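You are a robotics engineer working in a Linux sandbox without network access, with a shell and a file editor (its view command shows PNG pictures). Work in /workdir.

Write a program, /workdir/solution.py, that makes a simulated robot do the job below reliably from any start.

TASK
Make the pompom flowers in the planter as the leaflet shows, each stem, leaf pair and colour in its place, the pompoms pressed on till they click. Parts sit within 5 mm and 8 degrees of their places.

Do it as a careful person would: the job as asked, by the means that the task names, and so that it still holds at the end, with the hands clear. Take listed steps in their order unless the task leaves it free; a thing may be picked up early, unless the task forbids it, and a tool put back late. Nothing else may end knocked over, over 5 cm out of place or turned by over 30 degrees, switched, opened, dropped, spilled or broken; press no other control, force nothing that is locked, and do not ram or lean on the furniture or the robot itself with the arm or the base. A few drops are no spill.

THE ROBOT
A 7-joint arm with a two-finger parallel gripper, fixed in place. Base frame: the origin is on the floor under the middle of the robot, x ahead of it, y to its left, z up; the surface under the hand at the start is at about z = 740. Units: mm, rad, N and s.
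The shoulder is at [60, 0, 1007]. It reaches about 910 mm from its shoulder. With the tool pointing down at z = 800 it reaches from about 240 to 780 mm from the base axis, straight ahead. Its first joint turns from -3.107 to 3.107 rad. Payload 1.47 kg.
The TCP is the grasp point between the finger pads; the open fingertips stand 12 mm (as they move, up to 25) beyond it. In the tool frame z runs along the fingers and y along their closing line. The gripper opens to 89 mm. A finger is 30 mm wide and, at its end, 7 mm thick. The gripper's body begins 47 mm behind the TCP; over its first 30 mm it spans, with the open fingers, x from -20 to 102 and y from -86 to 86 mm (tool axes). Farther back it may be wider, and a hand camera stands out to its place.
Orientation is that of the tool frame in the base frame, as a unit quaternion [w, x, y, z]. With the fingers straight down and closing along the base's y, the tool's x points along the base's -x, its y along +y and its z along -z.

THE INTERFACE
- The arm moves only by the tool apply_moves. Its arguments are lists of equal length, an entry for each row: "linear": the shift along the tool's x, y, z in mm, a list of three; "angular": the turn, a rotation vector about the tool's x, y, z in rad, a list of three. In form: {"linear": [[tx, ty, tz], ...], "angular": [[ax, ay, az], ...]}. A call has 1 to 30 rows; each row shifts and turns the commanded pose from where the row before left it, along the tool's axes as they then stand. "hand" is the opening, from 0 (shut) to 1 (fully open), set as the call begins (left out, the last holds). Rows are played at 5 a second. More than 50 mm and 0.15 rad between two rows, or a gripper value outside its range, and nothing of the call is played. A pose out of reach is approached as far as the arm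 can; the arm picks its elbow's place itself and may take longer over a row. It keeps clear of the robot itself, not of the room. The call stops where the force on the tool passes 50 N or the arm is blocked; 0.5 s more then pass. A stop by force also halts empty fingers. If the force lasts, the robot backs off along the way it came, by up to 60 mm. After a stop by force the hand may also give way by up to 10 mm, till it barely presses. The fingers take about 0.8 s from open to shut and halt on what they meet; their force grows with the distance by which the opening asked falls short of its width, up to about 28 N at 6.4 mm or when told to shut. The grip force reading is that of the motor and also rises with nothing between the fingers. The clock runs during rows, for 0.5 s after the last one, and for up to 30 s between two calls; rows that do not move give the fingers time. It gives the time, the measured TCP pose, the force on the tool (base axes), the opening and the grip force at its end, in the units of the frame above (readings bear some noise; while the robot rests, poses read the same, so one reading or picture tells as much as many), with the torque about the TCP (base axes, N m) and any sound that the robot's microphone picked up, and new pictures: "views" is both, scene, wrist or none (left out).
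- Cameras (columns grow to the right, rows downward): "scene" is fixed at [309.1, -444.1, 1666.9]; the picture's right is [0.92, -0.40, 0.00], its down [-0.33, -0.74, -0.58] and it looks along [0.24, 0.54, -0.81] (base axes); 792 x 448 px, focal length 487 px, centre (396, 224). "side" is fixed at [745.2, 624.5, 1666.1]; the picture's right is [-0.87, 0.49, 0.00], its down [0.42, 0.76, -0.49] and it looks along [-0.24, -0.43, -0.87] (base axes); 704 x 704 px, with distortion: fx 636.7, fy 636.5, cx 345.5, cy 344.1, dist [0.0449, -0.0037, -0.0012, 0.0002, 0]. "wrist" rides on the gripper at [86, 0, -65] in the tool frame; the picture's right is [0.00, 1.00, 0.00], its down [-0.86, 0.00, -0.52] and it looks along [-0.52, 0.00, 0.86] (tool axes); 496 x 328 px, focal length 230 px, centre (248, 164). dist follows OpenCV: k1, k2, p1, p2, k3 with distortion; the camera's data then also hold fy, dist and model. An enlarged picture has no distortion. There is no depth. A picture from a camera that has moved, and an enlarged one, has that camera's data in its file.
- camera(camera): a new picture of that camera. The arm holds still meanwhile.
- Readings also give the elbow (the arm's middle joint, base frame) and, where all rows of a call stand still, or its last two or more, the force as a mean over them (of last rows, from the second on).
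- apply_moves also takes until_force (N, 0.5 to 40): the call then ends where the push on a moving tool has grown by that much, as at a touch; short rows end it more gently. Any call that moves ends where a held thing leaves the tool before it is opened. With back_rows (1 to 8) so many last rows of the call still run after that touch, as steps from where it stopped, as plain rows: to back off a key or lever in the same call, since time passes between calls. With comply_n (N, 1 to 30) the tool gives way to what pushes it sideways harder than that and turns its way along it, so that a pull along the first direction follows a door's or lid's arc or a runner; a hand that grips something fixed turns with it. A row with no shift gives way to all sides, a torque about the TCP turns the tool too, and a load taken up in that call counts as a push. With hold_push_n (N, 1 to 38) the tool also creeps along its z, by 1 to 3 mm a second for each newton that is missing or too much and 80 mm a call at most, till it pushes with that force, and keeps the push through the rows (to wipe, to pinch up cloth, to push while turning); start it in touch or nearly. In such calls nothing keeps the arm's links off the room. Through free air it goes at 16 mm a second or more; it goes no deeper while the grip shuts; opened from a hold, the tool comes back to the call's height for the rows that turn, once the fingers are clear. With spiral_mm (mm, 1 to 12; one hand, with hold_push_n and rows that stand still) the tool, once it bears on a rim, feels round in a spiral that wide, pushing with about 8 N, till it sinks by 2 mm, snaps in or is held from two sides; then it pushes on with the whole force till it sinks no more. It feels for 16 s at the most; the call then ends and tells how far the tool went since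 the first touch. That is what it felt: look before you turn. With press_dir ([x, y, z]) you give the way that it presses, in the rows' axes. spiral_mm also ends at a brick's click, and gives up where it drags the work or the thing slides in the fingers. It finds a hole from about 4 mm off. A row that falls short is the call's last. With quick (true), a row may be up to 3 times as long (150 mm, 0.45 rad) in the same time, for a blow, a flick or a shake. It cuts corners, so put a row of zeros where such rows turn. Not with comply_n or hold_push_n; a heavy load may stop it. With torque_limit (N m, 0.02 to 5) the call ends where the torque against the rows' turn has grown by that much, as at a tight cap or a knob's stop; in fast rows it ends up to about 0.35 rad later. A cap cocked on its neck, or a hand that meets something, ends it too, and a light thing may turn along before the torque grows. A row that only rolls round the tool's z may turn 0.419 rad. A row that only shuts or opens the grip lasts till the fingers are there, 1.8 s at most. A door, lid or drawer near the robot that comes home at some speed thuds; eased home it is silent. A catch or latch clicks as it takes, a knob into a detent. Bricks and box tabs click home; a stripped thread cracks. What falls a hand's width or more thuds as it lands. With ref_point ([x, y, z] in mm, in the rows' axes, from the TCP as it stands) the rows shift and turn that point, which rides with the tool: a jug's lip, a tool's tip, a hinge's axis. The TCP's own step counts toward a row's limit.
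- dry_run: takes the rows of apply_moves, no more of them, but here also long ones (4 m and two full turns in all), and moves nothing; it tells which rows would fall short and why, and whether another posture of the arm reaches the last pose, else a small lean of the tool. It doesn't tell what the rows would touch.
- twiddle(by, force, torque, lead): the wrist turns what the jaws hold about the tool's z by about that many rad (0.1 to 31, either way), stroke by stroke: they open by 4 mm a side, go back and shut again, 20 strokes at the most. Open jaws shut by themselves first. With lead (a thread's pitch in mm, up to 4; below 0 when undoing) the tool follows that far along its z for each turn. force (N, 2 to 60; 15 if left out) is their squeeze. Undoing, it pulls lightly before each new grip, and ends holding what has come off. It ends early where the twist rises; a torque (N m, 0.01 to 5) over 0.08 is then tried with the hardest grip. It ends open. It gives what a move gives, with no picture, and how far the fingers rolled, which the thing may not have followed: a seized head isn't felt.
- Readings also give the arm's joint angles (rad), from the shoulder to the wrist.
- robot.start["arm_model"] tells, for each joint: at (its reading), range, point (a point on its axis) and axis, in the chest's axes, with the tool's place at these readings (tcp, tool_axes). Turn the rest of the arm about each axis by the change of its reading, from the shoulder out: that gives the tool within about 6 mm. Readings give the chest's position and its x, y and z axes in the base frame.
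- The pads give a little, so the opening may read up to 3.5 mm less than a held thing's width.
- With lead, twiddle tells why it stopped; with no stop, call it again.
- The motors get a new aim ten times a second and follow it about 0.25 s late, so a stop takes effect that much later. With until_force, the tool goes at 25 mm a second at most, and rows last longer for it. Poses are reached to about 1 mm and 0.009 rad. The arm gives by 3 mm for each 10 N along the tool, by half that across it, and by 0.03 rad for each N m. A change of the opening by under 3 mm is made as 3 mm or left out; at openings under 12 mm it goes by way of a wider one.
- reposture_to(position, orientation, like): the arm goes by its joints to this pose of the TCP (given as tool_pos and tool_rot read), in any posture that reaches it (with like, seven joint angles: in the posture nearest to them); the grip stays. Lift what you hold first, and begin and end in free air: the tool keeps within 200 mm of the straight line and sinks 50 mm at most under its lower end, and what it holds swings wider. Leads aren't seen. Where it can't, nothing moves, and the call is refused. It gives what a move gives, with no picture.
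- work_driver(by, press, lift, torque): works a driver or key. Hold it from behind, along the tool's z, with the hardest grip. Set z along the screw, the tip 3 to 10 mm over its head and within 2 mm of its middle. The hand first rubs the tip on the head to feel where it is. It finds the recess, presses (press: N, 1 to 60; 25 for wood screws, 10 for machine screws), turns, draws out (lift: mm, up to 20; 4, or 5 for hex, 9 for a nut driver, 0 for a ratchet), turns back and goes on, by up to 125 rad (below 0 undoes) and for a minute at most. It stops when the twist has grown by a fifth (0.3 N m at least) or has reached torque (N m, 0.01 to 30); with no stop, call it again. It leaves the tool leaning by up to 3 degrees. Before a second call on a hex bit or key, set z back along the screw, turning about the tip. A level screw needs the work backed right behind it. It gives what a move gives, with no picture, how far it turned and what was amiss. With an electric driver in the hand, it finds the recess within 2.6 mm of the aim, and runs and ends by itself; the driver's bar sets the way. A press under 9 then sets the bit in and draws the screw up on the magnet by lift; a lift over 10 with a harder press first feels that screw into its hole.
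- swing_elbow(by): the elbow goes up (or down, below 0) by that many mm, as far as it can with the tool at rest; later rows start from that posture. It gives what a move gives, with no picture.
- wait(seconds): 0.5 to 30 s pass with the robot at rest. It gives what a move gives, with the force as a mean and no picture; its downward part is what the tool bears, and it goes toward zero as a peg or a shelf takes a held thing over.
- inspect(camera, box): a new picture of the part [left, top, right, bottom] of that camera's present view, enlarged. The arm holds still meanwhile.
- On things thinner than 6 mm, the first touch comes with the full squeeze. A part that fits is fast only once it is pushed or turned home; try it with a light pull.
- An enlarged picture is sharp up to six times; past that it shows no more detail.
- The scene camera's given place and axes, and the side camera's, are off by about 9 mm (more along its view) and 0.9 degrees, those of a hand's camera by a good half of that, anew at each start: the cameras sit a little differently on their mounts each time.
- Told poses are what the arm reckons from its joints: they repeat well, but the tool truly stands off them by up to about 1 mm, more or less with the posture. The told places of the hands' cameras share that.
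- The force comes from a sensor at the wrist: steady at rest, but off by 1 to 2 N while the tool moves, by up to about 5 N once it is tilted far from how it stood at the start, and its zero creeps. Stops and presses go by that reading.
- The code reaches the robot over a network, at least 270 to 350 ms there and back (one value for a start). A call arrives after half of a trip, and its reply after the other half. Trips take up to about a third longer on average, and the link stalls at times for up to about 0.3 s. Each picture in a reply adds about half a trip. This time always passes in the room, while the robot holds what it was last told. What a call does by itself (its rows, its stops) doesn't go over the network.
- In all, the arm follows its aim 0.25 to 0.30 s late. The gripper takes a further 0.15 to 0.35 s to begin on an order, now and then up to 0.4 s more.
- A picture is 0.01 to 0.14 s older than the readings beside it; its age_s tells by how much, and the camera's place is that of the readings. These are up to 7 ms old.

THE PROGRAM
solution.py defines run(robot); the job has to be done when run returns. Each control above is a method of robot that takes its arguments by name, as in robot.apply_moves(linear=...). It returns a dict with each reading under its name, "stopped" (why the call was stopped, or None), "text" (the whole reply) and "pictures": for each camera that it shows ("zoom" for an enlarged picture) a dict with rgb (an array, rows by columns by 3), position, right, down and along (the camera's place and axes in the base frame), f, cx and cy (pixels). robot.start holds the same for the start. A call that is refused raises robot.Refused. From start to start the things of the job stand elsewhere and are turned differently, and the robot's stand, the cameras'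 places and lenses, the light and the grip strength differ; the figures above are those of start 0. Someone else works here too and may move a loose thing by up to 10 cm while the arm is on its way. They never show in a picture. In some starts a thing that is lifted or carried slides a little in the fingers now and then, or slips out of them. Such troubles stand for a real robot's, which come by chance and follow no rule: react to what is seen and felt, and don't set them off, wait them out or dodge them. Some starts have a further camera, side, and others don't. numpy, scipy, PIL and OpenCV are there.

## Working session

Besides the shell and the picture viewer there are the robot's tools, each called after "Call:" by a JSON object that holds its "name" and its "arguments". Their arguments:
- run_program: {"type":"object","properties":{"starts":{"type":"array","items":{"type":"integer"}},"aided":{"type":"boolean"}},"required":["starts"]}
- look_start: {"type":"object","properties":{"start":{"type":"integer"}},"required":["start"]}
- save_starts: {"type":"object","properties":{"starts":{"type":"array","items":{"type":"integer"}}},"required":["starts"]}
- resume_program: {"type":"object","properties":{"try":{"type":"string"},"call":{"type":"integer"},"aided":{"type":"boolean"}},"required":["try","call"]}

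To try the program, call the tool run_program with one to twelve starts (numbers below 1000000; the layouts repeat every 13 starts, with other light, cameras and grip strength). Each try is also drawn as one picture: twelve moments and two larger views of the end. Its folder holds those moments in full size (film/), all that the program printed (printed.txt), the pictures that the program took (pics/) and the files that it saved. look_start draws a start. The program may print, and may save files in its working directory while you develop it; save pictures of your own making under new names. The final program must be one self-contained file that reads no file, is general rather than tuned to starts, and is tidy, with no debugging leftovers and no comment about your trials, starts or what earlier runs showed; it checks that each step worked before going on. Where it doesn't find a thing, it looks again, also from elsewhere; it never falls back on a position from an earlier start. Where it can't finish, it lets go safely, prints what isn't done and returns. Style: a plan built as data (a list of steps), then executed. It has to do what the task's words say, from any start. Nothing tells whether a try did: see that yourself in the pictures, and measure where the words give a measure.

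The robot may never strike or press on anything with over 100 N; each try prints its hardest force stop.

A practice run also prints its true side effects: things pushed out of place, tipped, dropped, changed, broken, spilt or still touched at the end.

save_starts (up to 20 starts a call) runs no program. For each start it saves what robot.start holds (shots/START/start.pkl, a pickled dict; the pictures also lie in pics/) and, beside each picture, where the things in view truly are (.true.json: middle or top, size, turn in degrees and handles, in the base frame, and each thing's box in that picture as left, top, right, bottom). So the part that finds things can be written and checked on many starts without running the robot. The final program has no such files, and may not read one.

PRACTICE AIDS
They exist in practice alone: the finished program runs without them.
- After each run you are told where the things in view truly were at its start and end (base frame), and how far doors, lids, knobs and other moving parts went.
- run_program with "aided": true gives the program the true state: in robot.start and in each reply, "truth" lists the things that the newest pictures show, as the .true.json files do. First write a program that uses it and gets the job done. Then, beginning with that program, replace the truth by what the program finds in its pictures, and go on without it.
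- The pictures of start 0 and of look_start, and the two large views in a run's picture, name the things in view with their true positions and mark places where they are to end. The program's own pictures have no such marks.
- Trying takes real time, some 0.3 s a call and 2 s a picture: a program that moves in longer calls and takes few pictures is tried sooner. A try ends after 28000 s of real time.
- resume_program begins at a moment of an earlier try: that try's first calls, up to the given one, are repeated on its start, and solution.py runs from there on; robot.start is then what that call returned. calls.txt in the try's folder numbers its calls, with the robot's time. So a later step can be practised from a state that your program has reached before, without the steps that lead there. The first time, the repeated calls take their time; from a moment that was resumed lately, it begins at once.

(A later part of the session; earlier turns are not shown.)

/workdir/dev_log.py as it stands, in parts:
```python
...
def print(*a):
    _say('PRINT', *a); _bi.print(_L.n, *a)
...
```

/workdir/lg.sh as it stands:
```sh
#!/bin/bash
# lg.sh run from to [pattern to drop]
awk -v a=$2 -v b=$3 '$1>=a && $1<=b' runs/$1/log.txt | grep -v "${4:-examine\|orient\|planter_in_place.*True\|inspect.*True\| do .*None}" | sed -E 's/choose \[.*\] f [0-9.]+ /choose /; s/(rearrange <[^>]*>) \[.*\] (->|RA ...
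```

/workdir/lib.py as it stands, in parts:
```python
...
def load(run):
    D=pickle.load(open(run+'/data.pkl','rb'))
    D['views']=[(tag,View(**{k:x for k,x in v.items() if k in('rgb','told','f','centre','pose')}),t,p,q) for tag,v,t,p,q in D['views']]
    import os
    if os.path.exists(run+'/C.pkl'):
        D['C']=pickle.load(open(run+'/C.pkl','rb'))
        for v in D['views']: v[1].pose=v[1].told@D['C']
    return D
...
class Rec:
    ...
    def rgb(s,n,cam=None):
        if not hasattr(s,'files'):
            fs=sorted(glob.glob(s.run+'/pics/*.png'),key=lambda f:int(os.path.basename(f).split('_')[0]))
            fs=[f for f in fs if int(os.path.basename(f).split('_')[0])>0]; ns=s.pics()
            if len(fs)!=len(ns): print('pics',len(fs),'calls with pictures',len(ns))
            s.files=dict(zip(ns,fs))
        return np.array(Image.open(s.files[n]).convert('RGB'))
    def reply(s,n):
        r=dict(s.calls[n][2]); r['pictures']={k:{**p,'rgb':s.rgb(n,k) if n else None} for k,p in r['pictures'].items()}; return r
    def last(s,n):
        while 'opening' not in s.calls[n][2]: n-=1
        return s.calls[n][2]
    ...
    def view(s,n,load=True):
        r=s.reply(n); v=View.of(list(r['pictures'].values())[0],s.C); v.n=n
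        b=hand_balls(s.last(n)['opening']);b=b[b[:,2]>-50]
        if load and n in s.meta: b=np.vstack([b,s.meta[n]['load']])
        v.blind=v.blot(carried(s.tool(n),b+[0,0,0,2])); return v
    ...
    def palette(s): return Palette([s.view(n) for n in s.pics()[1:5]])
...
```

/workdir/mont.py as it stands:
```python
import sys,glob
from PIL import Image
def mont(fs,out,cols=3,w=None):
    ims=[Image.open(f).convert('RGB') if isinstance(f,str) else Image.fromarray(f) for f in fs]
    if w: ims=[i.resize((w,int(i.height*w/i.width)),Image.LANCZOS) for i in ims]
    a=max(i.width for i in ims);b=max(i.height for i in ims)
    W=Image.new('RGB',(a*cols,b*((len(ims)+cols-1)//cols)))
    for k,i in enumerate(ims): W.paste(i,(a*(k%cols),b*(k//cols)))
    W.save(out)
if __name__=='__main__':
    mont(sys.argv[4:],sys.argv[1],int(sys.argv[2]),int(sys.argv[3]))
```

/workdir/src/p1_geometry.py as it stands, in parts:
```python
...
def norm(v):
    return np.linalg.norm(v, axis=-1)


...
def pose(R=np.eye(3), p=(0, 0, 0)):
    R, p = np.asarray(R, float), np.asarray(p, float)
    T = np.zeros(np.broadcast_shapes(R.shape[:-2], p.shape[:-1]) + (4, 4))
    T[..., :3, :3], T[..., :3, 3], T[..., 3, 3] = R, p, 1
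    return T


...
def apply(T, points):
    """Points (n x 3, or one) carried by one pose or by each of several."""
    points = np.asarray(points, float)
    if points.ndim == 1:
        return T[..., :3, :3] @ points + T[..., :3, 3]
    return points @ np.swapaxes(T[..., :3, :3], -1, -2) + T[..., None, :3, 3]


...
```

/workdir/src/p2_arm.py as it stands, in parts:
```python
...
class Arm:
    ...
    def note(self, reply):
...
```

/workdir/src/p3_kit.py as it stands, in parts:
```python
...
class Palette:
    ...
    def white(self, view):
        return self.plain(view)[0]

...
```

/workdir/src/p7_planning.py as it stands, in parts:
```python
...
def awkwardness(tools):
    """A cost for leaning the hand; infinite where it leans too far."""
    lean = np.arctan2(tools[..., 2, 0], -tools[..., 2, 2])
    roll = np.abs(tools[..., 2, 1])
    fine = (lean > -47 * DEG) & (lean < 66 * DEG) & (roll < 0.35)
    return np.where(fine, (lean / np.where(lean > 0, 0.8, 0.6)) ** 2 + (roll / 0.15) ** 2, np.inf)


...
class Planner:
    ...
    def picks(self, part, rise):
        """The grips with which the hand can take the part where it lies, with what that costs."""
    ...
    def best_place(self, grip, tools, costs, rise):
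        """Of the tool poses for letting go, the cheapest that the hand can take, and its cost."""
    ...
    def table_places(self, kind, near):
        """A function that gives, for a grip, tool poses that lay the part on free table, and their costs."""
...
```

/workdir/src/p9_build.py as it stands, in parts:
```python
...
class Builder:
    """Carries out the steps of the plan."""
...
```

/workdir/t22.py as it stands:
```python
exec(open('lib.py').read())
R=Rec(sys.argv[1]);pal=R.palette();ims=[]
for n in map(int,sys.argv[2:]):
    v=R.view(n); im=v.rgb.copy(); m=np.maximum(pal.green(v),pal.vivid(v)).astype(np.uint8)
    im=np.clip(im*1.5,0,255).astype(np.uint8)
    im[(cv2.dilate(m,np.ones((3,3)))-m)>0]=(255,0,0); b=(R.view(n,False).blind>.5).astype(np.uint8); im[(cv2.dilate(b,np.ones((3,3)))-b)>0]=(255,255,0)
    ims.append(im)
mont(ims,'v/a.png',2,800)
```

Call:
{"name": "resume_program", "arguments": {"try": "018_start7", "call": 85, "aided": true}}

```text
start 7: the program ran to its end; ended at 204 s after 1 calls; force stops 0; side effects: flowers stem2 is still touched; picture: runs/019_start7/film.png
truly, at the start (base frame, mm): wooden planter middle [497.0, 33.0, 765.0], turned 173.0 degrees; medium stem middle [556.0, 306.0, 807.0], turned -80.0 degrees; leaf pair middle [543.0, 359.0, 756.0], turned -10.0 degrees; long stem middle [721.0, 337.0, 823.0], turned -80.0 degrees; leaf pair middle [612.0, 442.0, 756.0], turned -126.0 degrees; short stem middle [666.0, 327.0, 790.0], turned -80.0 degrees; long stem middle [501.0, 296.0, 823.0], turned -80.0 degrees; leaf pair middle [499.0, 451.0, 756.0], turned -89.0 degrees; medium stem middle [611.0, 317.0, 807.0], turned -80.0 degrees; leaf pair middle [673.0, 271.0, 750.0], turned 35.0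 degrees; pompom head middle [749.0, -201.0, 766.0], turned 98.0 degrees; pompom head middle [488.0, -299.0, 766.0], turned 143.0 degrees; pompom head middle [778.0, -55.0, 761.0], turned 108.0 degrees; pompom head middle [609.0, -246.0, 766.0], turned 148.0 degrees; pompom head middle [627.0, -449.0, 761.0], turned 145.0 degrees
truly, at the end (base frame, mm): wooden planter middle [497.0, 33.0, 765.0], turned 173.0 degrees; medium stem middle [556.0, 306.0, 807.0], turned -79.0 degrees; leaf pair middle [543.0, 359.0, 756.0], turned -10.0 degrees; long stem middle [721.0, 337.0, 823.0], turned -79.0 degrees; leaf pair middle [612.0, 442.0, 756.0], turned -126.0 degrees; short stem middle [498.0, 33.0, 820.0], turned -105.0 degrees; long stem middle [501.0, 296.0, 823.0], turned -79.0 degrees; leaf pair middle [500.0, 451.0, 756.0], turned -89.0 degrees; medium stem middle [611.0, 317.0, 807.0], turned -79.0 degrees; leaf pair middle [673.0, 271.0, 750.0], turned 35.0 degrees; pompom head middle [749.0, -201.0, 766.0], turned 98.0 degrees; pompom head middle [488.0, -299.0, 766.0], turned 143.0 degrees; pompom head middle [778.0, -55.0, 761.0], turned 108.0 degrees; pompom head middle [609.0, -246.0, 766.0], turned 148.0 degrees; pompom head middle [627.0, -449.0, 761.0], turned 145.0 degrees; pompom board middle [616.0, -240.0, 750.0], turned -90.0 degrees
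push9 [498.8, 32.4, 856.1] [-0.2, 0.4, -0.4]  [([497.0, 33.0, 765.0], 0, 173.0), ([498.0, 33.0, 820.0], 1, -105.0)] []
```

Call:
{"name": "resume_program", "arguments": {"try": "018_start7", "call": 93, "aided": true}}

```text
start 7: the program ran to its end; ended at 216 s after 1 calls; force stops 0; side effects: flowers stem2 is still touched; picture: runs/020_start7/film.png
truly, at the start (base frame, mm): wooden planter middle [497.0, 33.0, 765.0], turned 173.0 degrees; medium stem middle [556.0, 306.0, 807.0], turned -80.0 degrees; leaf pair middle [543.0, 359.0, 756.0], turned -10.0 degrees; long stem middle [721.0, 337.0, 823.0], turned -80.0 degrees; leaf pair middle [612.0, 442.0, 756.0], turned -126.0 degrees; short stem middle [666.0, 327.0, 790.0], turned -80.0 degrees; long stem middle [501.0, 296.0, 823.0], turned -80.0 degrees; leaf pair middle [499.0, 451.0, 756.0], turned -89.0 degrees; medium stem middle [611.0, 317.0, 807.0], turned -80.0 degrees; leaf pair middle [673.0, 271.0, 750.0], turned 35.0 degrees; pompom head middle [749.0, -201.0, 766.0], turned 98.0 degrees; pompom head middle [488.0, -299.0, 766.0], turned 143.0 degrees; pompom head middle [778.0, -55.0, 761.0], turned 108.0 degrees; pompom head middle [609.0, -246.0, 766.0], turned 148.0 degrees; pompom head middle [627.0, -449.0, 761.0], turned 145.0 degrees
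truly, at the end (base frame, mm): wooden planter middle [497.0, 33.0, 765.0], turned 173.0 degrees; medium stem middle [556.0, 306.0, 807.0], turned -79.0 degrees; leaf pair middle [543.0, 359.0, 756.0], turned -10.0 degrees; long stem middle [721.0, 337.0, 823.0], turned -79.0 degrees; leaf pair middle [612.0, 442.0, 756.0], turned -126.0 degrees; short stem middle [497.0, 33.0, 820.0], turned -105.0 degrees; long stem middle [501.0, 296.0, 823.0], turned -79.0 degrees; leaf pair middle [500.0, 451.0, 756.0], turned -89.0 degrees; medium stem middle [611.0, 317.0, 807.0], turned -79.0 degrees; leaf pair middle [673.0, 271.0, 750.0], turned 35.0 degrees; pompom head middle [749.0, -201.0, 766.0], turned 98.0 degrees; pompom head middle [488.0, -299.0, 766.0], turned 143.0 degrees; pompom head middle [778.0, -55.0, 761.0], turned 108.0 degrees; pompom head middle [627.0, -449.0, 761.0], turned 145.0 degrees; pompom board middle [616.0, -240.0, 750.0], turned -90.0 degrees; stem board middle [600.0, 376.0, 754.0], turned -79.0 degrees
push9 [497.7, 33.2, 855.9] [-0.2, 0.4, -0.2]  [([497.0, 33.0, 765.0], 0, 173.0), ([497.0, 33.0, 820.0], 0, -105.0)] []
```

Call:
{"name": "resume_program", "arguments": {"try": "018_start7", "call": 145, "aided": true}}

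```text
start 7: the program ran to its end; ended at 290 s after 1 calls; force stops 0; side effects: flowers stem2 is still touched; picture: runs/021_start7/film.png
truly, at the start (base frame, mm): wooden planter middle [497.0, 33.0, 765.0], turned 173.0 degrees; medium stem middle [556.0, 306.0, 807.0], turned -80.0 degrees; leaf pair middle [543.0, 359.0, 756.0], turned -10.0 degrees; long stem middle [721.0, 337.0, 823.0], turned -80.0 degrees; leaf pair middle [612.0, 442.0, 756.0], turned -126.0 degrees; short stem middle [666.0, 327.0, 790.0], turned -80.0 degrees; long stem middle [501.0, 296.0, 823.0], turned -80.0 degrees; leaf pair middle [499.0, 451.0, 756.0], turned -89.0 degrees; medium stem middle [611.0, 317.0, 807.0], turned -80.0 degrees; leaf pair middle [673.0, 271.0, 750.0], turned 35.0 degrees; pompom head middle [749.0, -201.0, 766.0], turned 98.0 degrees; pompom head middle [488.0, -299.0, 766.0], turned 143.0 degrees; pompom head middle [778.0, -55.0, 761.0], turned 108.0 degrees; pompom head middle [609.0, -246.0, 766.0], turned 148.0 degrees; pompom head middle [627.0, -449.0, 761.0], turned 145.0 degrees
truly, at the end (base frame, mm): wooden planter middle [497.0, 33.0, 765.0], turned 173.0 degrees; medium stem middle [556.0, 306.0, 807.0], turned -79.0 degrees; leaf pair middle [543.0, 359.0, 756.0], turned -10.0 degrees; long stem middle [721.0, 337.0, 823.0], turned -79.0 degrees; leaf pair middle [612.0, 442.0, 756.0], turned -126.0 degrees; short stem middle [496.0, 33.0, 817.0], turned -97.0 degrees; long stem middle [501.0, 296.0, 823.0], turned -79.0 degrees; leaf pair middle [500.0, 451.0, 756.0], turned -89.0 degrees; medium stem middle [611.0, 317.0, 807.0], turned -79.0 degrees; leaf pair middle [673.0, 271.0, 750.0],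 turned 35.0 degrees; pompom head middle [749.0, -201.0, 766.0], turned 98.0 degrees; pompom head middle [488.0, -299.0, 766.0], turned 143.0 degrees; pompom head middle [778.0, -55.0, 761.0], turned 108.0 degrees; pompom head middle [627.0, -449.0, 761.0], turned 145.0 degrees; pompom board middle [616.0, -240.0, 750.0], turned -90.0 degrees; stem board middle [600.0, 376.0, 754.0], turned -79.0 degrees
push9 [494.9, 32.3, 852.8] [0.3, 0.7, 5.7]  [([497.0, 33.0, 765.0], 0, 173.0), ([496.0, 33.0, 817.0], 2, -97.0)] []
```

```bash
cd /workdir && W=170 ./lg.sh 018_start3 495 548 | head -24; echo; W=170 ./lg.sh 018_start12 440 475 | head; echo;  W=170 ./lg.sh 018_start10 545 640 "orient" | head -60
```

```text
 495 1071 take <yellow pompom [602.2 -79.4 766.4] tilt 0.0 err[ -1.8 -0.4 -49.6] tilt 1> <grip w40 o58 cost 0.7 at [ 0. 0. 26.8] axis [ 0. -0. -100.]> -> None (from 482)
 499 1078 refit1 share 1.00 len 95 moved [-0.1 0. 0.6] turned [ 0. -0. 0.] <yellow pompom [445.9 98. 948.8] tilt 0.1 err[-1.1 -0. -0.2] tilt 1>
 499 1078 refit1 share 0.20 len 6 moved [ 0.5 0.2 -0. ] turned [-0.1 0.3 -0. ] <medium stem [445.8 98.8 827.1] tilt 0.3 err[-1.2 -0.2 0.1] tilt 0>
 499 1078 aim yellow pompom@-2 V499 -> None (from 499)
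 505 1085 find_planter_again -> None (from 499)
 509 1092 refit1 share 1.00 len 95 moved [-0.1 -0.1 0.4] turned [ 0. -0. 0.] <yellow pompom [446.3 98.6 947.9] tilt 0.2 err[-0.7 -0.4 -0.1] tilt 1>
 509 1092 refit1 share 0.25 len 8 moved [ 0.1 -0.2 -0. ] turned [ 0.1 0.1 -0. ] <medium stem [446.1 98.9 827.1] tilt 0.1 err[-0.9 -0.1 0.1] tilt 0>
 509 1092 aim yellow pompom@-2 V509 -> None (from 509)
 515 1100 find_planter_again -> None (from 509)
 519 1107 refit1 share 1.00 len 95 moved [-0.1 -0.1 0.6] turned [ 0. -0. 0.] <yellow pompom [445.6 99.2 948.1] tilt 0.1 err[-0.4 0.2 0.1] tilt 0>
 519 1107 refit1 share 0.25 len 8 moved [ 0. -0.1 -0. ] turned [ 0.1 0. -0. ] <medium stem [446.1 98.8 827.1] tilt 0.1 err[-0.9 -0.2 0.1] tilt 0>
 519 1107 aim yellow pompom@-2 V519 -> None (from 519)
 525 1114 find_planter_again -> None (from 519)
 529 1122 refit1 share 1.00 len 95 moved [-0.1 -0.1 0.3] turned [ 0. -0. 0.] <yellow pompom [445.7 98.7 948.9] tilt 0.2 err[-1.3 -0.3 -0.1] tilt 1>
 529 1122 refit1 share 0.20 len 6 moved [-0. -0.2 0. ] turned [ 0.2 -0. -0. ] <medium stem [445.9 99. 827.2] tilt 0.2 err[-1.1 -0. 0.2] tilt 0>
 529 1122 aim yellow pompom@-2 V529 -> None (from 529)
 535 1129 find_planter_again -> None (from 529)
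 539 1136 refit1 share 1.00 len 95 moved [-0. -0.3 0.3] turned [ 0. -0. 0.] <yellow pompom [445.7 99.7 948.4] tilt 0.1 err[-1.3 -0.3 0.4] tilt 1>
 539 1136 refit1 share 0.15 len 4 moved [-0.1 -0.4 0. ] turned [ 0.3 -0. -0. ] <medium stem [446. 98.8 827.2] tilt 0.3 err[-1. -0.2 0.2] tilt 0>
 539 1136 aim yellow pompom@-2 V539 -> None (from 539)
 545 1144 find_planter_again -> None (from 539)
 545 1144 PRINT yellow pompom at hole 1: the yellow pompom can't be lined up with its place
 546 1146 lay_down RAISED Trouble('no clear way')
 546 1146 free RAISED Trouble('no clear way')

 440 980 take <yellow pompom [ 626.8 -432.2 766.5] tilt 0.0 err[ -0.2 -0.2 -50.5] tilt 0> <grip w40 o58 cost 0.7 at [ 0. 0. 26.8] axis [ -0. -0. -100.]> -> None (from 427
 444 988 refit1 share 1.00 len 98 moved [ 0. -0. -0.3] turned [ 0. -0. -0.] <yellow pompom [470.5 85.2 948.2] tilt 0.3 err[-0.5 0.2 -0.8] tilt 0>
 444 988 refit1 share 0.00 len 0 moved [0. 0. 0.] turned [0. 0. 0.] <medium stem [471.4 84.9 827.1] tilt 0.0 err[1.4 0.9 0.1] tilt 0>
 444 988 aim yellow pompom@-2 V444 -> None (from 444)
 450 996 find_planter_again -> None (from 444)
 454 1003 refit1 share 1.00 len 98 moved [ 0. -0.3 -0. ] turned [ 0. -0. -0.] <yellow pompom [471.2 85.2 948.9] tilt 0.1 err[ 0.2 0.2 -0.1] tilt 0>
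 454 1003 refit1 share 0.00 len 0 moved [0. 0. 0.] turned [0. 0. 0.] <medium stem [471.2 85.2 827.1] tilt 0.0 err[1.2 1.2 0.1] tilt 0>
 454 1003 aim yellow pompom@-2 V454 -> None (from 454)
 460 1012 find_planter_again -> None (from 454)
 464 1018 refit1 share 1.00 len 98 moved [ 0.1 -0.2 -0.5] turned [ 0. 0. -0.] <yellow pompom [470.5 85.1 947.6] tilt 0.1 err[-0.5 0.1 -0.4] tilt 0>

 546 1208 examine [ 590.2 -369.4 764. ] 62.62 -> [[<orange pompom [ 588.7 -367.9 766.3] tilt 0.0 err[-0.3 -0.9 0.3] tilt 0>] [V542 V544 V546]] (from 540)
 546 1208 locate orange pompom -> <orange pompom [ 588.7 -367.9 766.3] tilt 0.0 err[-0.3 -0.9 0.3] tilt 0> (from 540)
 546 1208 choose -> <grip w40 o58 cost 0.7 at [ 0. -0. 26.8] axis [ -0. -0. -100.]> (from 546)
 551 1226 refit1 share 1.00 len 148 moved [0.2 0.7 0. ] turned [0. 0. 0.] <orange pompom [ 588.9 -367.2 766.4] tilt 0.0 err[-0.1 -0.2 0.4] tilt 0>
 553 1231 refit1 share 0.98 len 142 moved [-0.3 0.1 -0. ] turned [ 0. -0. 0.] <orange pompom [ 588.6 -367.1 766.3] tilt 0.0 err[-0.4 -0.1 0.3] tilt 0>
 559 1243 take <orange pompom [ 588.7 -367.9 766.3] tilt 0.0 err[ -0.3 -0.9 -50.7] tilt 0> <grip w40 o58 cost 0.7 at [ 0. -0. 26.8] axis [ -0. -0. -100.]> -> None (from 5
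 560 1248 ! [505. -94.6 992.9] F [0.2, 0.7, -0.4] op 23.9 stopped in row 19: the held thing left the tool; the commanded pose is now the measured one heard: thud
 560 1248 PRINT orange pompom at hole 5: stopped on the way: stopped in row 19: the held thing left the tool; the commanded pose is now the measured one
 563 1252 free -> None (from 560)
 579 1294 planter_in_place V579 -> False (from 579)
 585 1301 find_planter_again -> None (from 579)
 585 1301 inspect yellow pompom@-2 [V577 V579] -> False (from 585)
 590 1315 inspect yellow pompom@-2 [V587 V590] -> False (from 590)
 590 1315 inspect blue pompom@0 [V577 V579] -> False (from 590)
 595 1329 inspect blue pompom@0 [V592 V595] -> False (from 595)
 595 1329 refit2 share 0.00 len 108 moved [0. 0. 0.] turned [0. 0. 0.] <leaf pair [ 835. -102.5 847.9] tilt 0.0 yaw -125 err[ 166. -192.5 13.9] tilt 1 dyaw -14.0>
 595 1329 refit2 share 0.00 len 126 moved [0. 0. 0.] turned [0. 0. 0.] <leaf pair [ 835. -102.5 847.9] tilt 0.0 yaw -105 err[ 166. -192.5 13.9] tilt 1 dyaw 6.0>
 595 1329 refit2 share 0.00 len 76 moved [0. 0. 0.] turned [-0. 0. 0.] <leaf pair [ 835. -102.5 847.9] tilt 0.0 yaw -145 err[ 166. -192.5 13.9] tilt 1 dyaw -34.0>
 595 1329 refit2 share 0.00 len 132 moved [0. 0. 0.] turned [0. 0. 0.] <leaf pair [ 835. -102.5 847.9] tilt 0.0 yaw -85 err[ 166. -192.5 13.9] tilt 1 dyaw 26.0>
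 595 1329 refit2 share 0.07 len 86 moved [-2. -0.9 -0.3] turned [ 0.3 -0.7 1.6] <leaf pair [ 833. -103.4 847.7] tilt 0.7 yaw -163 err[ 164. -193.4 13.7] tilt 1 dyaw -52.3
 595 1329 refit2 share 0.00 len 114 moved [0. 0. 0.] turned [0. 0. 0.] <leaf pair [ 835. -102.5 847.9] tilt 0.0 yaw -65 err[ 166. -192.5 13.9] tilt 1 dyaw 46.0>
 595 1329 refit2 share 0.00 len 80 moved [0. 0. 0.] turned [-0. 0. 0.] <leaf pair [ 835. -102.5 847.9] tilt 0.0 yaw 175 err[ 166. -192.5 13.9] tilt 1 dyaw -74.0>
 595 1329 refit2 share 0.00 len 106 moved [0. 0. 0.] turned [0. 0. 0.] <leaf pair [ 835. -102.5 847.9] tilt 0.0 yaw -45 err[ 166. -192.5 13.9] tilt 1 dyaw 66.0>
 595 1329 refit2 share 0.00 len 87 moved [0. 0. 0.] turned [0. 0. 0.] <leaf pair [ 835. -102.5 847.9] tilt 0.0 yaw 155 err[ 166. -192.5 13.9] tilt 1 dyaw 86.0>
 595 1329 inspect leaf pair@1 [V577 V579] -> False (from 595)
 600 1343 refit2 share 0.00 len 171 moved [0. 0. 0.] turned [0. 0. 0.] <leaf pair [ 835. -102.5 847.9] tilt 0.0 yaw -125 err[ 166. -192.5 13.9] tilt 1 dyaw -14.0>
 600 1343 refit2 share 0.00 len 222 moved [0. 0. 0.] turned [0. 0. 0.] <leaf pair [ 835. -102.5 847.9] tilt 0.0 yaw -105 err[ 166. -192.5 13.9] tilt 1 dyaw 6.0>
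 600 1343 refit2 share 0.00 len 128 moved [0. 0. 0.] turned [0. 0. 0.] <leaf pair [ 835. -102.5 847.9] tilt 0.0 yaw -145 err[ 166. -192.5 13.9] tilt 1 dyaw -34.0>
 600 1343 refit2 share 0.00 len 232 moved [0. 0. 0.] turned [0. 0. 0.] <leaf pair [ 835. -102.5 847.9] tilt 0.0 yaw -85 err[ 166. -192.5 13.9] tilt 1 dyaw 26.0>
 600 1343 refit2 share 0.00 len 112 moved [0. 0. 0.] turned [0. 0. 0.] <leaf pair [ 835. -102.5 847.9] tilt 0.0 yaw -165 err[ 166. -192.5 13.9] tilt 1 dyaw -54.0>
 600 1343 refit2 share 0.00 len 188 moved [0. 0. 0.] turned [0. 0. 0.] <leaf pair [ 835. -102.5 847.9] tilt 0.0 yaw -65 err[ 166. -192.5 13.9] tilt 1 dyaw 46.0>
 600 1343 refit2 share 0.00 len 118 moved [0. 0. 0.] turned [0. 0. 0.] <leaf pair [ 835. -102.5 847.9] tilt 0.0 yaw 175 err[ 166. -192.5 13.9] tilt 1 dyaw -74.0>
 600 1343 refit2 share 0.00 len 134 moved [0. 0. 0.] turned [0. 0. 0.] <leaf pair [ 835. -102.5 847.9] tilt 0.0 yaw -45 err[ 166. -192.5 13.9] tilt 1 dyaw 66.0>
 600 1343 refit2 share 0.00 len 117 moved [0. 0. 0.] turned [0. 0. 0.] <leaf pair [ 835. -102.5 847.9] tilt 0.0 yaw 155 err[ 166. -192.5 13.9] tilt 1 dyaw 86.0>
 600 1343 inspect leaf pair@1 [V597 V600] -> False (from 600)
 600 1343 refit2 share 0.00 len 144 moved [0. 0. 0.] turned [0. 0. 0.] <leaf pair [834.9 21.5 847.9] tilt 0.0 yaw -125 err[165.9 -68.5 13.9] tilt 1 dyaw -14.0>
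 600 1343 refit2 share 0.00 len 182 moved [0. 0. 0.] turned [0. 0. 0.] <leaf pair [834.9 21.5 847.9] tilt 0.0 yaw -105 err[165.9 -68.5 13.9] tilt 1 dyaw 6.0>
 600 1343 refit2 share 0.00 len 116 moved [0. 0. 0.] turned [0. 0. 0.] <leaf pair [834.9 21.5 847.9] tilt 0.0 yaw -145 err[165.9 -68.5 13.9] tilt 1 dyaw -34.0>
 600 1343 refit2 share 0.00 len 196 moved [0. 0. 0.] turned [0. 0. 0.] <leaf pair [834.9 21.5 847.9] tilt 0.0 yaw -85 err[165.9 -68.5 13.9] tilt 1 dyaw 26.0>
 600 1343 refit2 share 0.00 len 122 moved [0. 0. 0.] turned [0. 0. 0.] <leaf pair [834.9 21.5 847.9] tilt 0.0 yaw -165 err[165.9 -68.5 13.9] tilt 1 dyaw -54.0>
 600 1343 refit2 share 0.00 len 158 moved [0. 0. 0.] turned [0. 0. 0.] <leaf pair [834.9 21.5 847.9] tilt 0.0 yaw -65 err[165.9 -68.5 13.9] tilt 1 dyaw 46.0>
 600 1343 refit2 share 0.00 len 118 moved [0. 0. 0.] turned [0. 0. 0.] <leaf pair [834.9 21.5 847.9] tilt 0.0 yaw 175 err[165.9 -68.5 13.9] tilt 1 dyaw -74.0>
 600 1343 refit2 share 0.00 len 128 moved [0. 0. 0.] turned [0. 0. 0.] <leaf pair [834.9 21.5 847.9] tilt 0.0 yaw -45 err[165.9 -68.5 13.9] tilt 1 dyaw 66.0>
 600 1343 refit2 share 0.00 len 110 moved [0. 0. 0.] turned [0. 0. 0.] <leaf pair [834.9 21.5 847.9] tilt 0.0 yaw 155 err[165.9 -68.5 13.9] tilt 1 dyaw 86.0>
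 600 1343 inspect leaf pair@-1 [V577 V579] -> False (from 600)
 605 1356 refit2 share 0.00 len 144 moved [0. 0. 0.] turned [0. 0. 0.] <leaf pair [834.9 21.5 847.9] tilt 0.0 yaw -125 err[165.9 -68.5 13.9] tilt 1 dyaw -14.0>
 605 1356 refit2 share 0.00 len 172 moved [0. 0. 0.] turned [0. 0. 0.] <leaf pair [834.9 21.5 847.9] tilt 0.0 yaw -105 err[165.9 -68.5 13.9] tilt 1 dyaw 6.0>
 605 1356 refit2 share 0.00 len 122 moved [0. 0. 0.] turned [0. 0. 0.] <leaf pair [834.9 21.5 847.9] tilt 0.0 yaw -145 err[165.9 -68.5 13.9] tilt 1 dyaw -34.0>
 605 1356 refit2 share 0.00 len 183 moved [0. 0. 0.] turned [0. 0. 0.] <leaf pair [834.9 21.5 847.9] tilt 0.0 yaw -85 err[165.9 -68.5 13.9] tilt 1 dyaw 26.0>
 605 1356 refit2 share 0.00 len 105 moved [0. 0. 0.] turned [0. 0. 0.] <leaf pair [834.9 21.5 847.9] tilt 0.0 yaw -165 err[165.9 -68.5 13.9] tilt 1 dyaw -54.0>
 605 1356 refit2 share 0.00 len 136 moved [0. 0. 0.] turned [0. 0. 0.] <leaf pair [834.9 21.5 847.9] tilt 0.0 yaw -65 err[165.9 -68.5 13.9] tilt 1 dyaw 46.0>
 605 1356 refit2 share 0.00 len 108 moved [0. 0. 0.] turned [0. 0. 0.] <leaf pair [834.9 21.5 847.9] tilt 0.0 yaw 175 err[165.9 -68.5 13.9] tilt 1 dyaw -74.0>
 605 1356 refit2 share 0.00 len 114 moved [0. 0. 0.] turned [0. 0. 0.] <leaf pair [834.9 21.5 847.9] tilt 0.0 yaw -45 err[165.9 -68.5 13.9] tilt 1 dyaw 66.0>
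 605 1356 refit2 share 0.00 len 100 moved [0. 0. 0.] turned [0. 0. 0.] <leaf pair [834.9 21.5 847.9] tilt 0.0 yaw 155 err[165.9 -68.5 13.9] tilt 1 dyaw 86.0>
 605 1356 inspect leaf pair@-1 [V602 V605] -> False (from 605)
 605 1356 refit2 share 0.00 len 26 moved [0. 0. 0.] turned [0. 0. 0.] <leaf pair [ 835. -164.5 834.9] tilt 0.0 yaw -55 err[ 166. -254.5 0.9] tilt 1 dyaw 56.0>
 605 1356 refit2 share 0.00 len 26 moved [0. 0. 0.] turned [0. 0. 0.] <leaf pair [ 835. -164.5 834.9] tilt 0.0 yaw -35 err[ 166. -254.5 0.9] tilt 1 dyaw 76.0>
 605 1356 refit2 share 0.00 len 18 moved [0. 0. 0.] turned [0. 0. 0.] <leaf pair [ 835. -164.5 834.9] tilt 0.0 yaw -75 err[ 166. -254.5 0.9] tilt 1 dyaw 36.0>
 605 1356 refit2 share 0.00 len 21 moved [0. 0. 0.] turned [0. 0. 0.] <leaf pair [ 835. -164.5 834.9] tilt 0.0 yaw -15 err[ 166. -254.5 0.9] tilt 1 dyaw -84.0>
 605 1356 refit2 share 0.00 len 0 moved [0. 0. 0.] turned [0. 0. 0.] <leaf pair [ 835. -164.5 834.9] tilt 0.0 yaw -95 err[ 166. -254.5 0.9] tilt 1 dyaw 16.0>
```

```bash
cd /workdir && sed -i 's/\${4:-examine/${4:-refit[23]\\|examine/' lg.sh && W=175 ./lg.sh 018_start5 225 410 | grep -v "refit1\|aim\| ! "; python t22.py 018_start12 444 && cp v/a.png v/c.png && python - <<'E'
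exec(open('/workdir/lib.py').read())
R=Rec('018_start10');pal=R.palette()
ims=[np.array(Image.open('v/c.png'))[:, :800]]
for n in (579,582,585):
    v=R.view(n);im=v.rgb.copy();ims+=[im];m=pal.white(v)>0
    if n!=585: im=im.copy();im[m]=(255,0,255);ims.append(im)
mont(ims,'v/a.png',3,560)
E
```

```text
 228 494 planter_in_place V228 -> False (from 228)
 235 504 find_planter_again -> None (from 228)
 235 504 check_row -> None (from 221, cpu 1.3)
 235 504 == advance leaf pair@-2 
 242 521 locate leaf pair -> <leaf pair [609.4 401.3 756.4] tilt 0.0 yaw -135 err[ 0.4 -0.7 0.4] tilt 0 dyaw -0.1> (from 235, cpu 1.1)
 242 521 choose -> None (from 242)
 242 521 choose -> <grip w67 o84 cost 1.5 at [ 0. 0. 25.7] axis [ 0. 0. -100.]> (from 242)
 254 554 take <leaf pair [609.4 401.3 756.4] tilt 0.0 yaw -135 err[ -1.6 -0.7 -49.6] tilt 0 dyaw -0.1> <grip w67 o84 cost 1.5 at [ 0. 0. 25.7] axis [ 0. 0. -100.]> -> None (fr
 260 576 lay_down -> None (from 254)
 260 576 rearrange <leaf pair [609.4 401.3 756.4] tilt 0.0 yaw -135 err[-11.6 -87.7 5.4] tilt 3 dyaw -60.1> -> None (from 242)
 266 588 locate leaf pair -> <leaf pair [474.8 141.5 750.4] tilt 0.0 yaw -59 err[-0.2 0.5 0.4] tilt 0 dyaw -0.4> (from 260)
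 266 588 choose -> <grip w17 o34 cost 1.3 at [-7. -0. 29.] axis [ 0. -0. -100.]> (from 266)
 277 613 take <leaf pair [474.8 141.5 750.4] tilt 0.0 yaw -59 err[ -0.2 -0.5 -50.6] tilt 1 dyaw 0.6> <grip w17 o34 cost 1.3 at [-7. -0. 29.] axis [ 0. -0. -100.]> -> None (fro
 286 635 lower [658.6 19.8 888.3] [ 0. -0. 1.] 63.30 -> 64.07 (from 281)
 290 642 == advance leaf pair@2 
 296 654 locate leaf pair -> <leaf pair [588.9 240.3 748.5] tilt 89.1 yaw 18 err[-0.1 0.3 -0.5] tilt 89 dyaw -0.2> (from 290)
 296 654 choose -> None (from 296)
 296 654 choose -> <grip w67 o84 cost 1.9 at [20.5 0. 14.2] axis [-100. 0. -0.]> (from 296)
 307 680 take <leaf pair [588.9 240.3 748.5] tilt 89.1 yaw 18 err[ -0.1 1.3 -50.5] tilt 90 dyaw -0.2> <grip w67 o84 cost 1.9 at [20.5 0. 14.2] axis [-100. 0. -0.]> -> None (fr
 313 703 lay_down -> None (from 307)
 313 703 rearrange <leaf pair [588.9 240.3 748.5] tilt 89.1 yaw 18 err[112.9 99.3 -0.5] tilt 89 dyaw 77.8> -> None (from 296)
 319 714 locate leaf pair -> <leaf pair [476. 141. 748.5] tilt 89.6 yaw -60 err[-0. -0. -0.5] tilt 89 dyaw -0.2> (from 313)
 319 714 choose -> None (from 319)
 319 714 choose -> <grip w14 o31 cost 1.1 at [-0. -7. 19.] axis [ 0. 100. -0.]> (from 319)
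 330 740 take <leaf pair [476. 141. 748.5] tilt 89.6 yaw -60 err[ -1. -1. -50.5] tilt 89 dyaw -0.2> <grip w14 o31 cost 1.1 at [-0. -7. 19.] axis [ 0. 100. -0.]> -> None (from 
 336 763 lay_down -> None (from 330)
 336 763 rearrange <leaf pair [476. 141. 748.5] tilt 89.6 yaw -60 err[-0. -0. -0.5] tilt 89 dyaw 89.8> -> None (from 319)
 342 775 locate leaf pair -> <leaf pair [476.1 140.7 748.8] tilt 88.3 yaw 30 err[ 0.1 -0.3 -0.2] tilt 89 dyaw 0.2> (from 336)
 342 775 choose -> None (from 342)
 342 775 choose -> <grip w14 o31 cost 1.0 at [-0. -7. 19.] axis [ 0. 100. -0.]> (from 342)
 353 803 take <leaf pair [476.1 140.7 748.8] tilt 88.3 yaw 30 err[ 1.1 -0.3 -49.2] tilt 89 dyaw 0.2> <grip w14 o31 cost 1.0 at [-0. -7. 19.] axis [ 0. 100. -0.]> -> None (from
 358 815 lay_down -> None (from 353)
 358 815 rearrange <leaf pair [476.1 140.7 748.8] tilt 88.3 yaw 30 err[ 1.1 0.7 -0.2] tilt 89 dyaw 0.2> -> None (from 342)
 364 828 locate leaf pair -> <leaf pair [475.4 140.3 748.8] tilt 88.5 yaw 30 err[ 0.4 0.3 -0.2] tilt 89 dyaw -0.1> (from 358)
 364 828 choose -> None (from 364)
 364 828 choose -> <grip w14 o31 cost 1.0 at [-0. -7. 19.] axis [ 0. 100. -0.]> (from 364)
 375 856 take <leaf pair [475.4 140.3 748.8] tilt 88.5 yaw 30 err[ 0.4 0.3 -49.2] tilt 89 dyaw -0.1> <grip w14 o31 cost 1.0 at [-0. -7. 19.] axis [ 0. 100. -0.]> -> None (from
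 380 868 lay_down -> None (from 375)
 380 868 rearrange <leaf pair [475.4 140.3 748.8] tilt 88.5 yaw 30 err[ 0.4 0.3 -0.2] tilt 89 dyaw -0.1> -> None (from 364)
 386 880 locate leaf pair -> <leaf pair [475.1 140. 748.7] tilt 88.8 yaw 30 err[ 0.1 0. -0.3] tilt 89 dyaw 0.0> (from 380)
 386 880 choose -> None (from 386)
 386 880 choose -> <grip w14 o31 cost 1.0 at [-0. -7. 19.] axis [ 0. 100. -0.]> (from 386)
 397 908 take <leaf pair [475.1 140. 748.7] tilt 88.8 yaw 30 err[ 0.1 0. -50.3] tilt 89 dyaw 0.0> <grip w14 o31 cost 1.0 at [-0. -7. 19.] axis [ 0. 100. -0.]> -> None (from 38
 402 920 lay_down -> None (from 397)
 402 920 rearrange <leaf pair [475.1 140. 748.7] tilt 88.8 yaw 30 err[-0.9 0. -0.3] tilt 89 dyaw 0.0> -> None (from 386)
 402 920 PRINT leaf pair at hole 5: the leaf pair can't be stood up
 405 928 free -> None (from 402)
```

View /workdir/v/a.png

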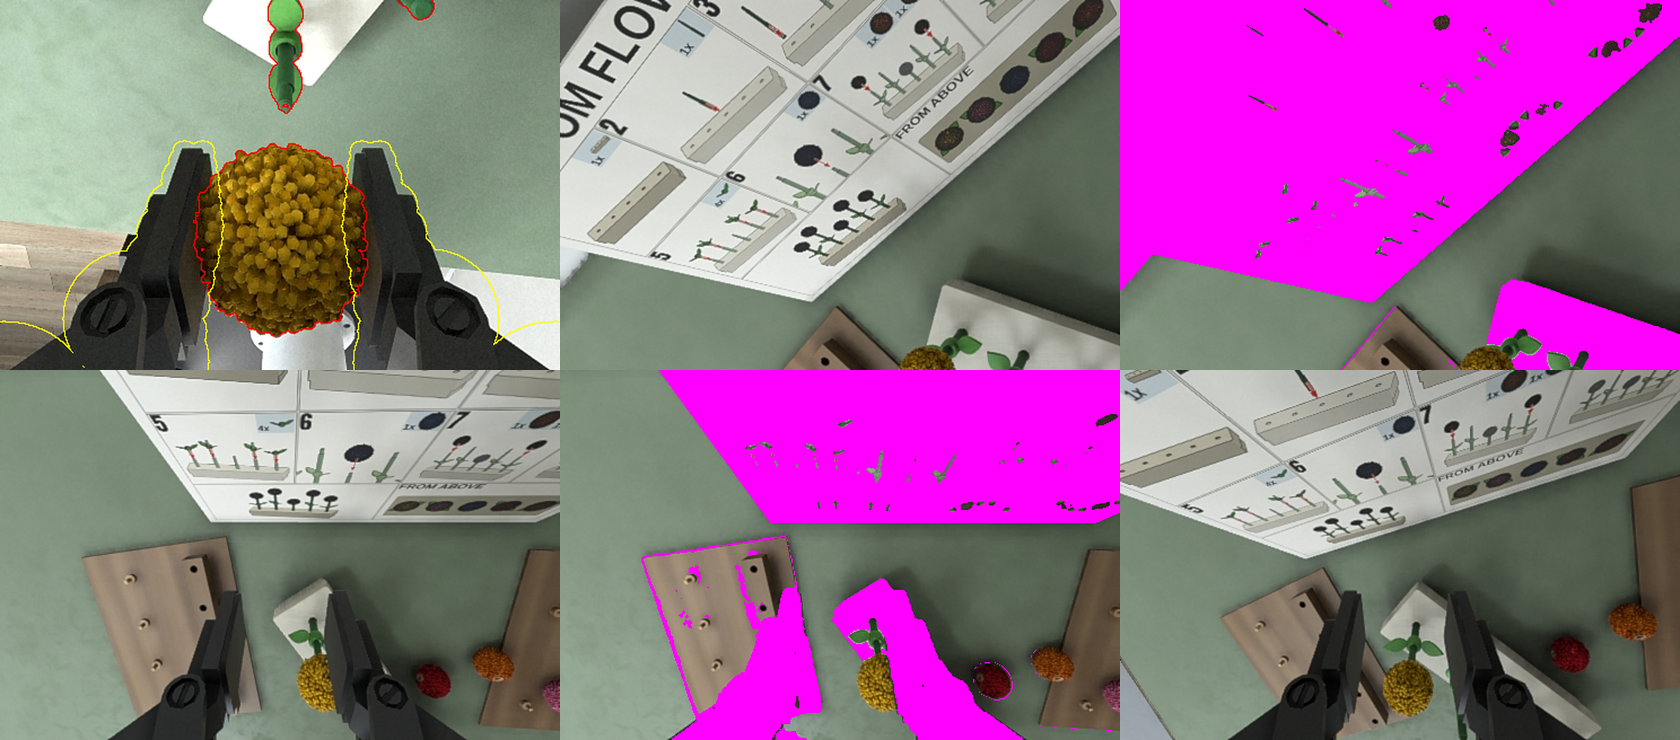

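```bash
cd /workdir && cat >> lib.py <<'E'
import io,base64,zlib,types
def state(R,n):
    """A builder-like namespace with the scene saved at or before call n."""
    OBJ=[*STEMS,LEAF,*POMPOMS,PLANTER,LEAFLET,*BOARDS,*PLAN];CLS=dict(Thing=Thing,Solid=Solid,Palette=Palette)
    class Up(pickle.Unpickler):
        def persistent_load(s,i): return CLS[i] if isinstance(i,str) else OBJ[i]
    n=max(k for k in R.states if k<=n)
    d,C,pal,_,clicked=Up(io.BytesIO(zlib.decompress(base64.b85decode(R.states[n])))).load()
    class Robot:
        start=R.reply(0)
        def camera(s,**k): return R.reply(1)
    b=Builder(Robot());b.scene.__dict__.update(d);b.eye.correction=C;b.finder.palette=pal;b.clicked=clicked;b.arm.note(R.last(n));return b
E
cat > t25.py <<'E'
exec(open('lib.py').read())
b=state(Rec('018_start5'),320)
part=min([p for p in b.scene.loose if p.kind is LEAF],key=lambda p:norm(p.centre-[476,141,748]))
print(part.pose)
P=b.planner.picks(part,50)
for g in P:
    T=part.pose@inv(g.hold); print(g.width,'cost %.1f'%g.cost,'lean %.0f'%(np.arctan2(T[2,0],-T[2,2])/DEG),apply(g.hold,20.5*UP), end=' ')
    pl=b.planner.table_places(LEAF,b.scene.planter[:3,3]); t,c=pl(g); print('bound %.1f'%(c+awkwardness(t)).min(), 'best %.1f'%b.planner.best_place(g,t,c,50)[0])
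E
python t25.py
```

```text
[[  0.5   -0.01  -0.87 484.03]
 [ -0.87   0.01  -0.5  145.9 ]
 [  0.01   1.    -0.   748.71]
 [  0.     0.     0.     1.  ]]
67.3 cost 2.3 lean 0 [-7.    0.   14.17] bound 9.0 best 9.0
67.3 cost 1.8 lean 0 [ 0.    0.   14.17] bound 9.0 best 9.0
67.3 cost 2.3 lean 0 [ 7.    0.   14.17] bound 9.0 best 9.0
14.0 cost 2.2 lean -14 [-0.   13.5  21.96] bound 9.0 best 9.0
14.0 cost 1.1 lean 1 [-0.   13.5  18.96] bound 9.0 best 9.0
14.0 cost 1.8 lean 1 [-0.   13.5  21.96] bound 9.0 best 9.0
14.0 cost 1.2 lean -1 [ -0.   -13.5   18.96] bound 9.0 best 9.0
14.0 cost 1.9 lean -1 [ -0.   -13.5   21.96] bound 9.0 best 9.0
14.0 cost 2.1 lean 14 [ -0.   -13.5   21.96] bound 9.0 best 9.0
```

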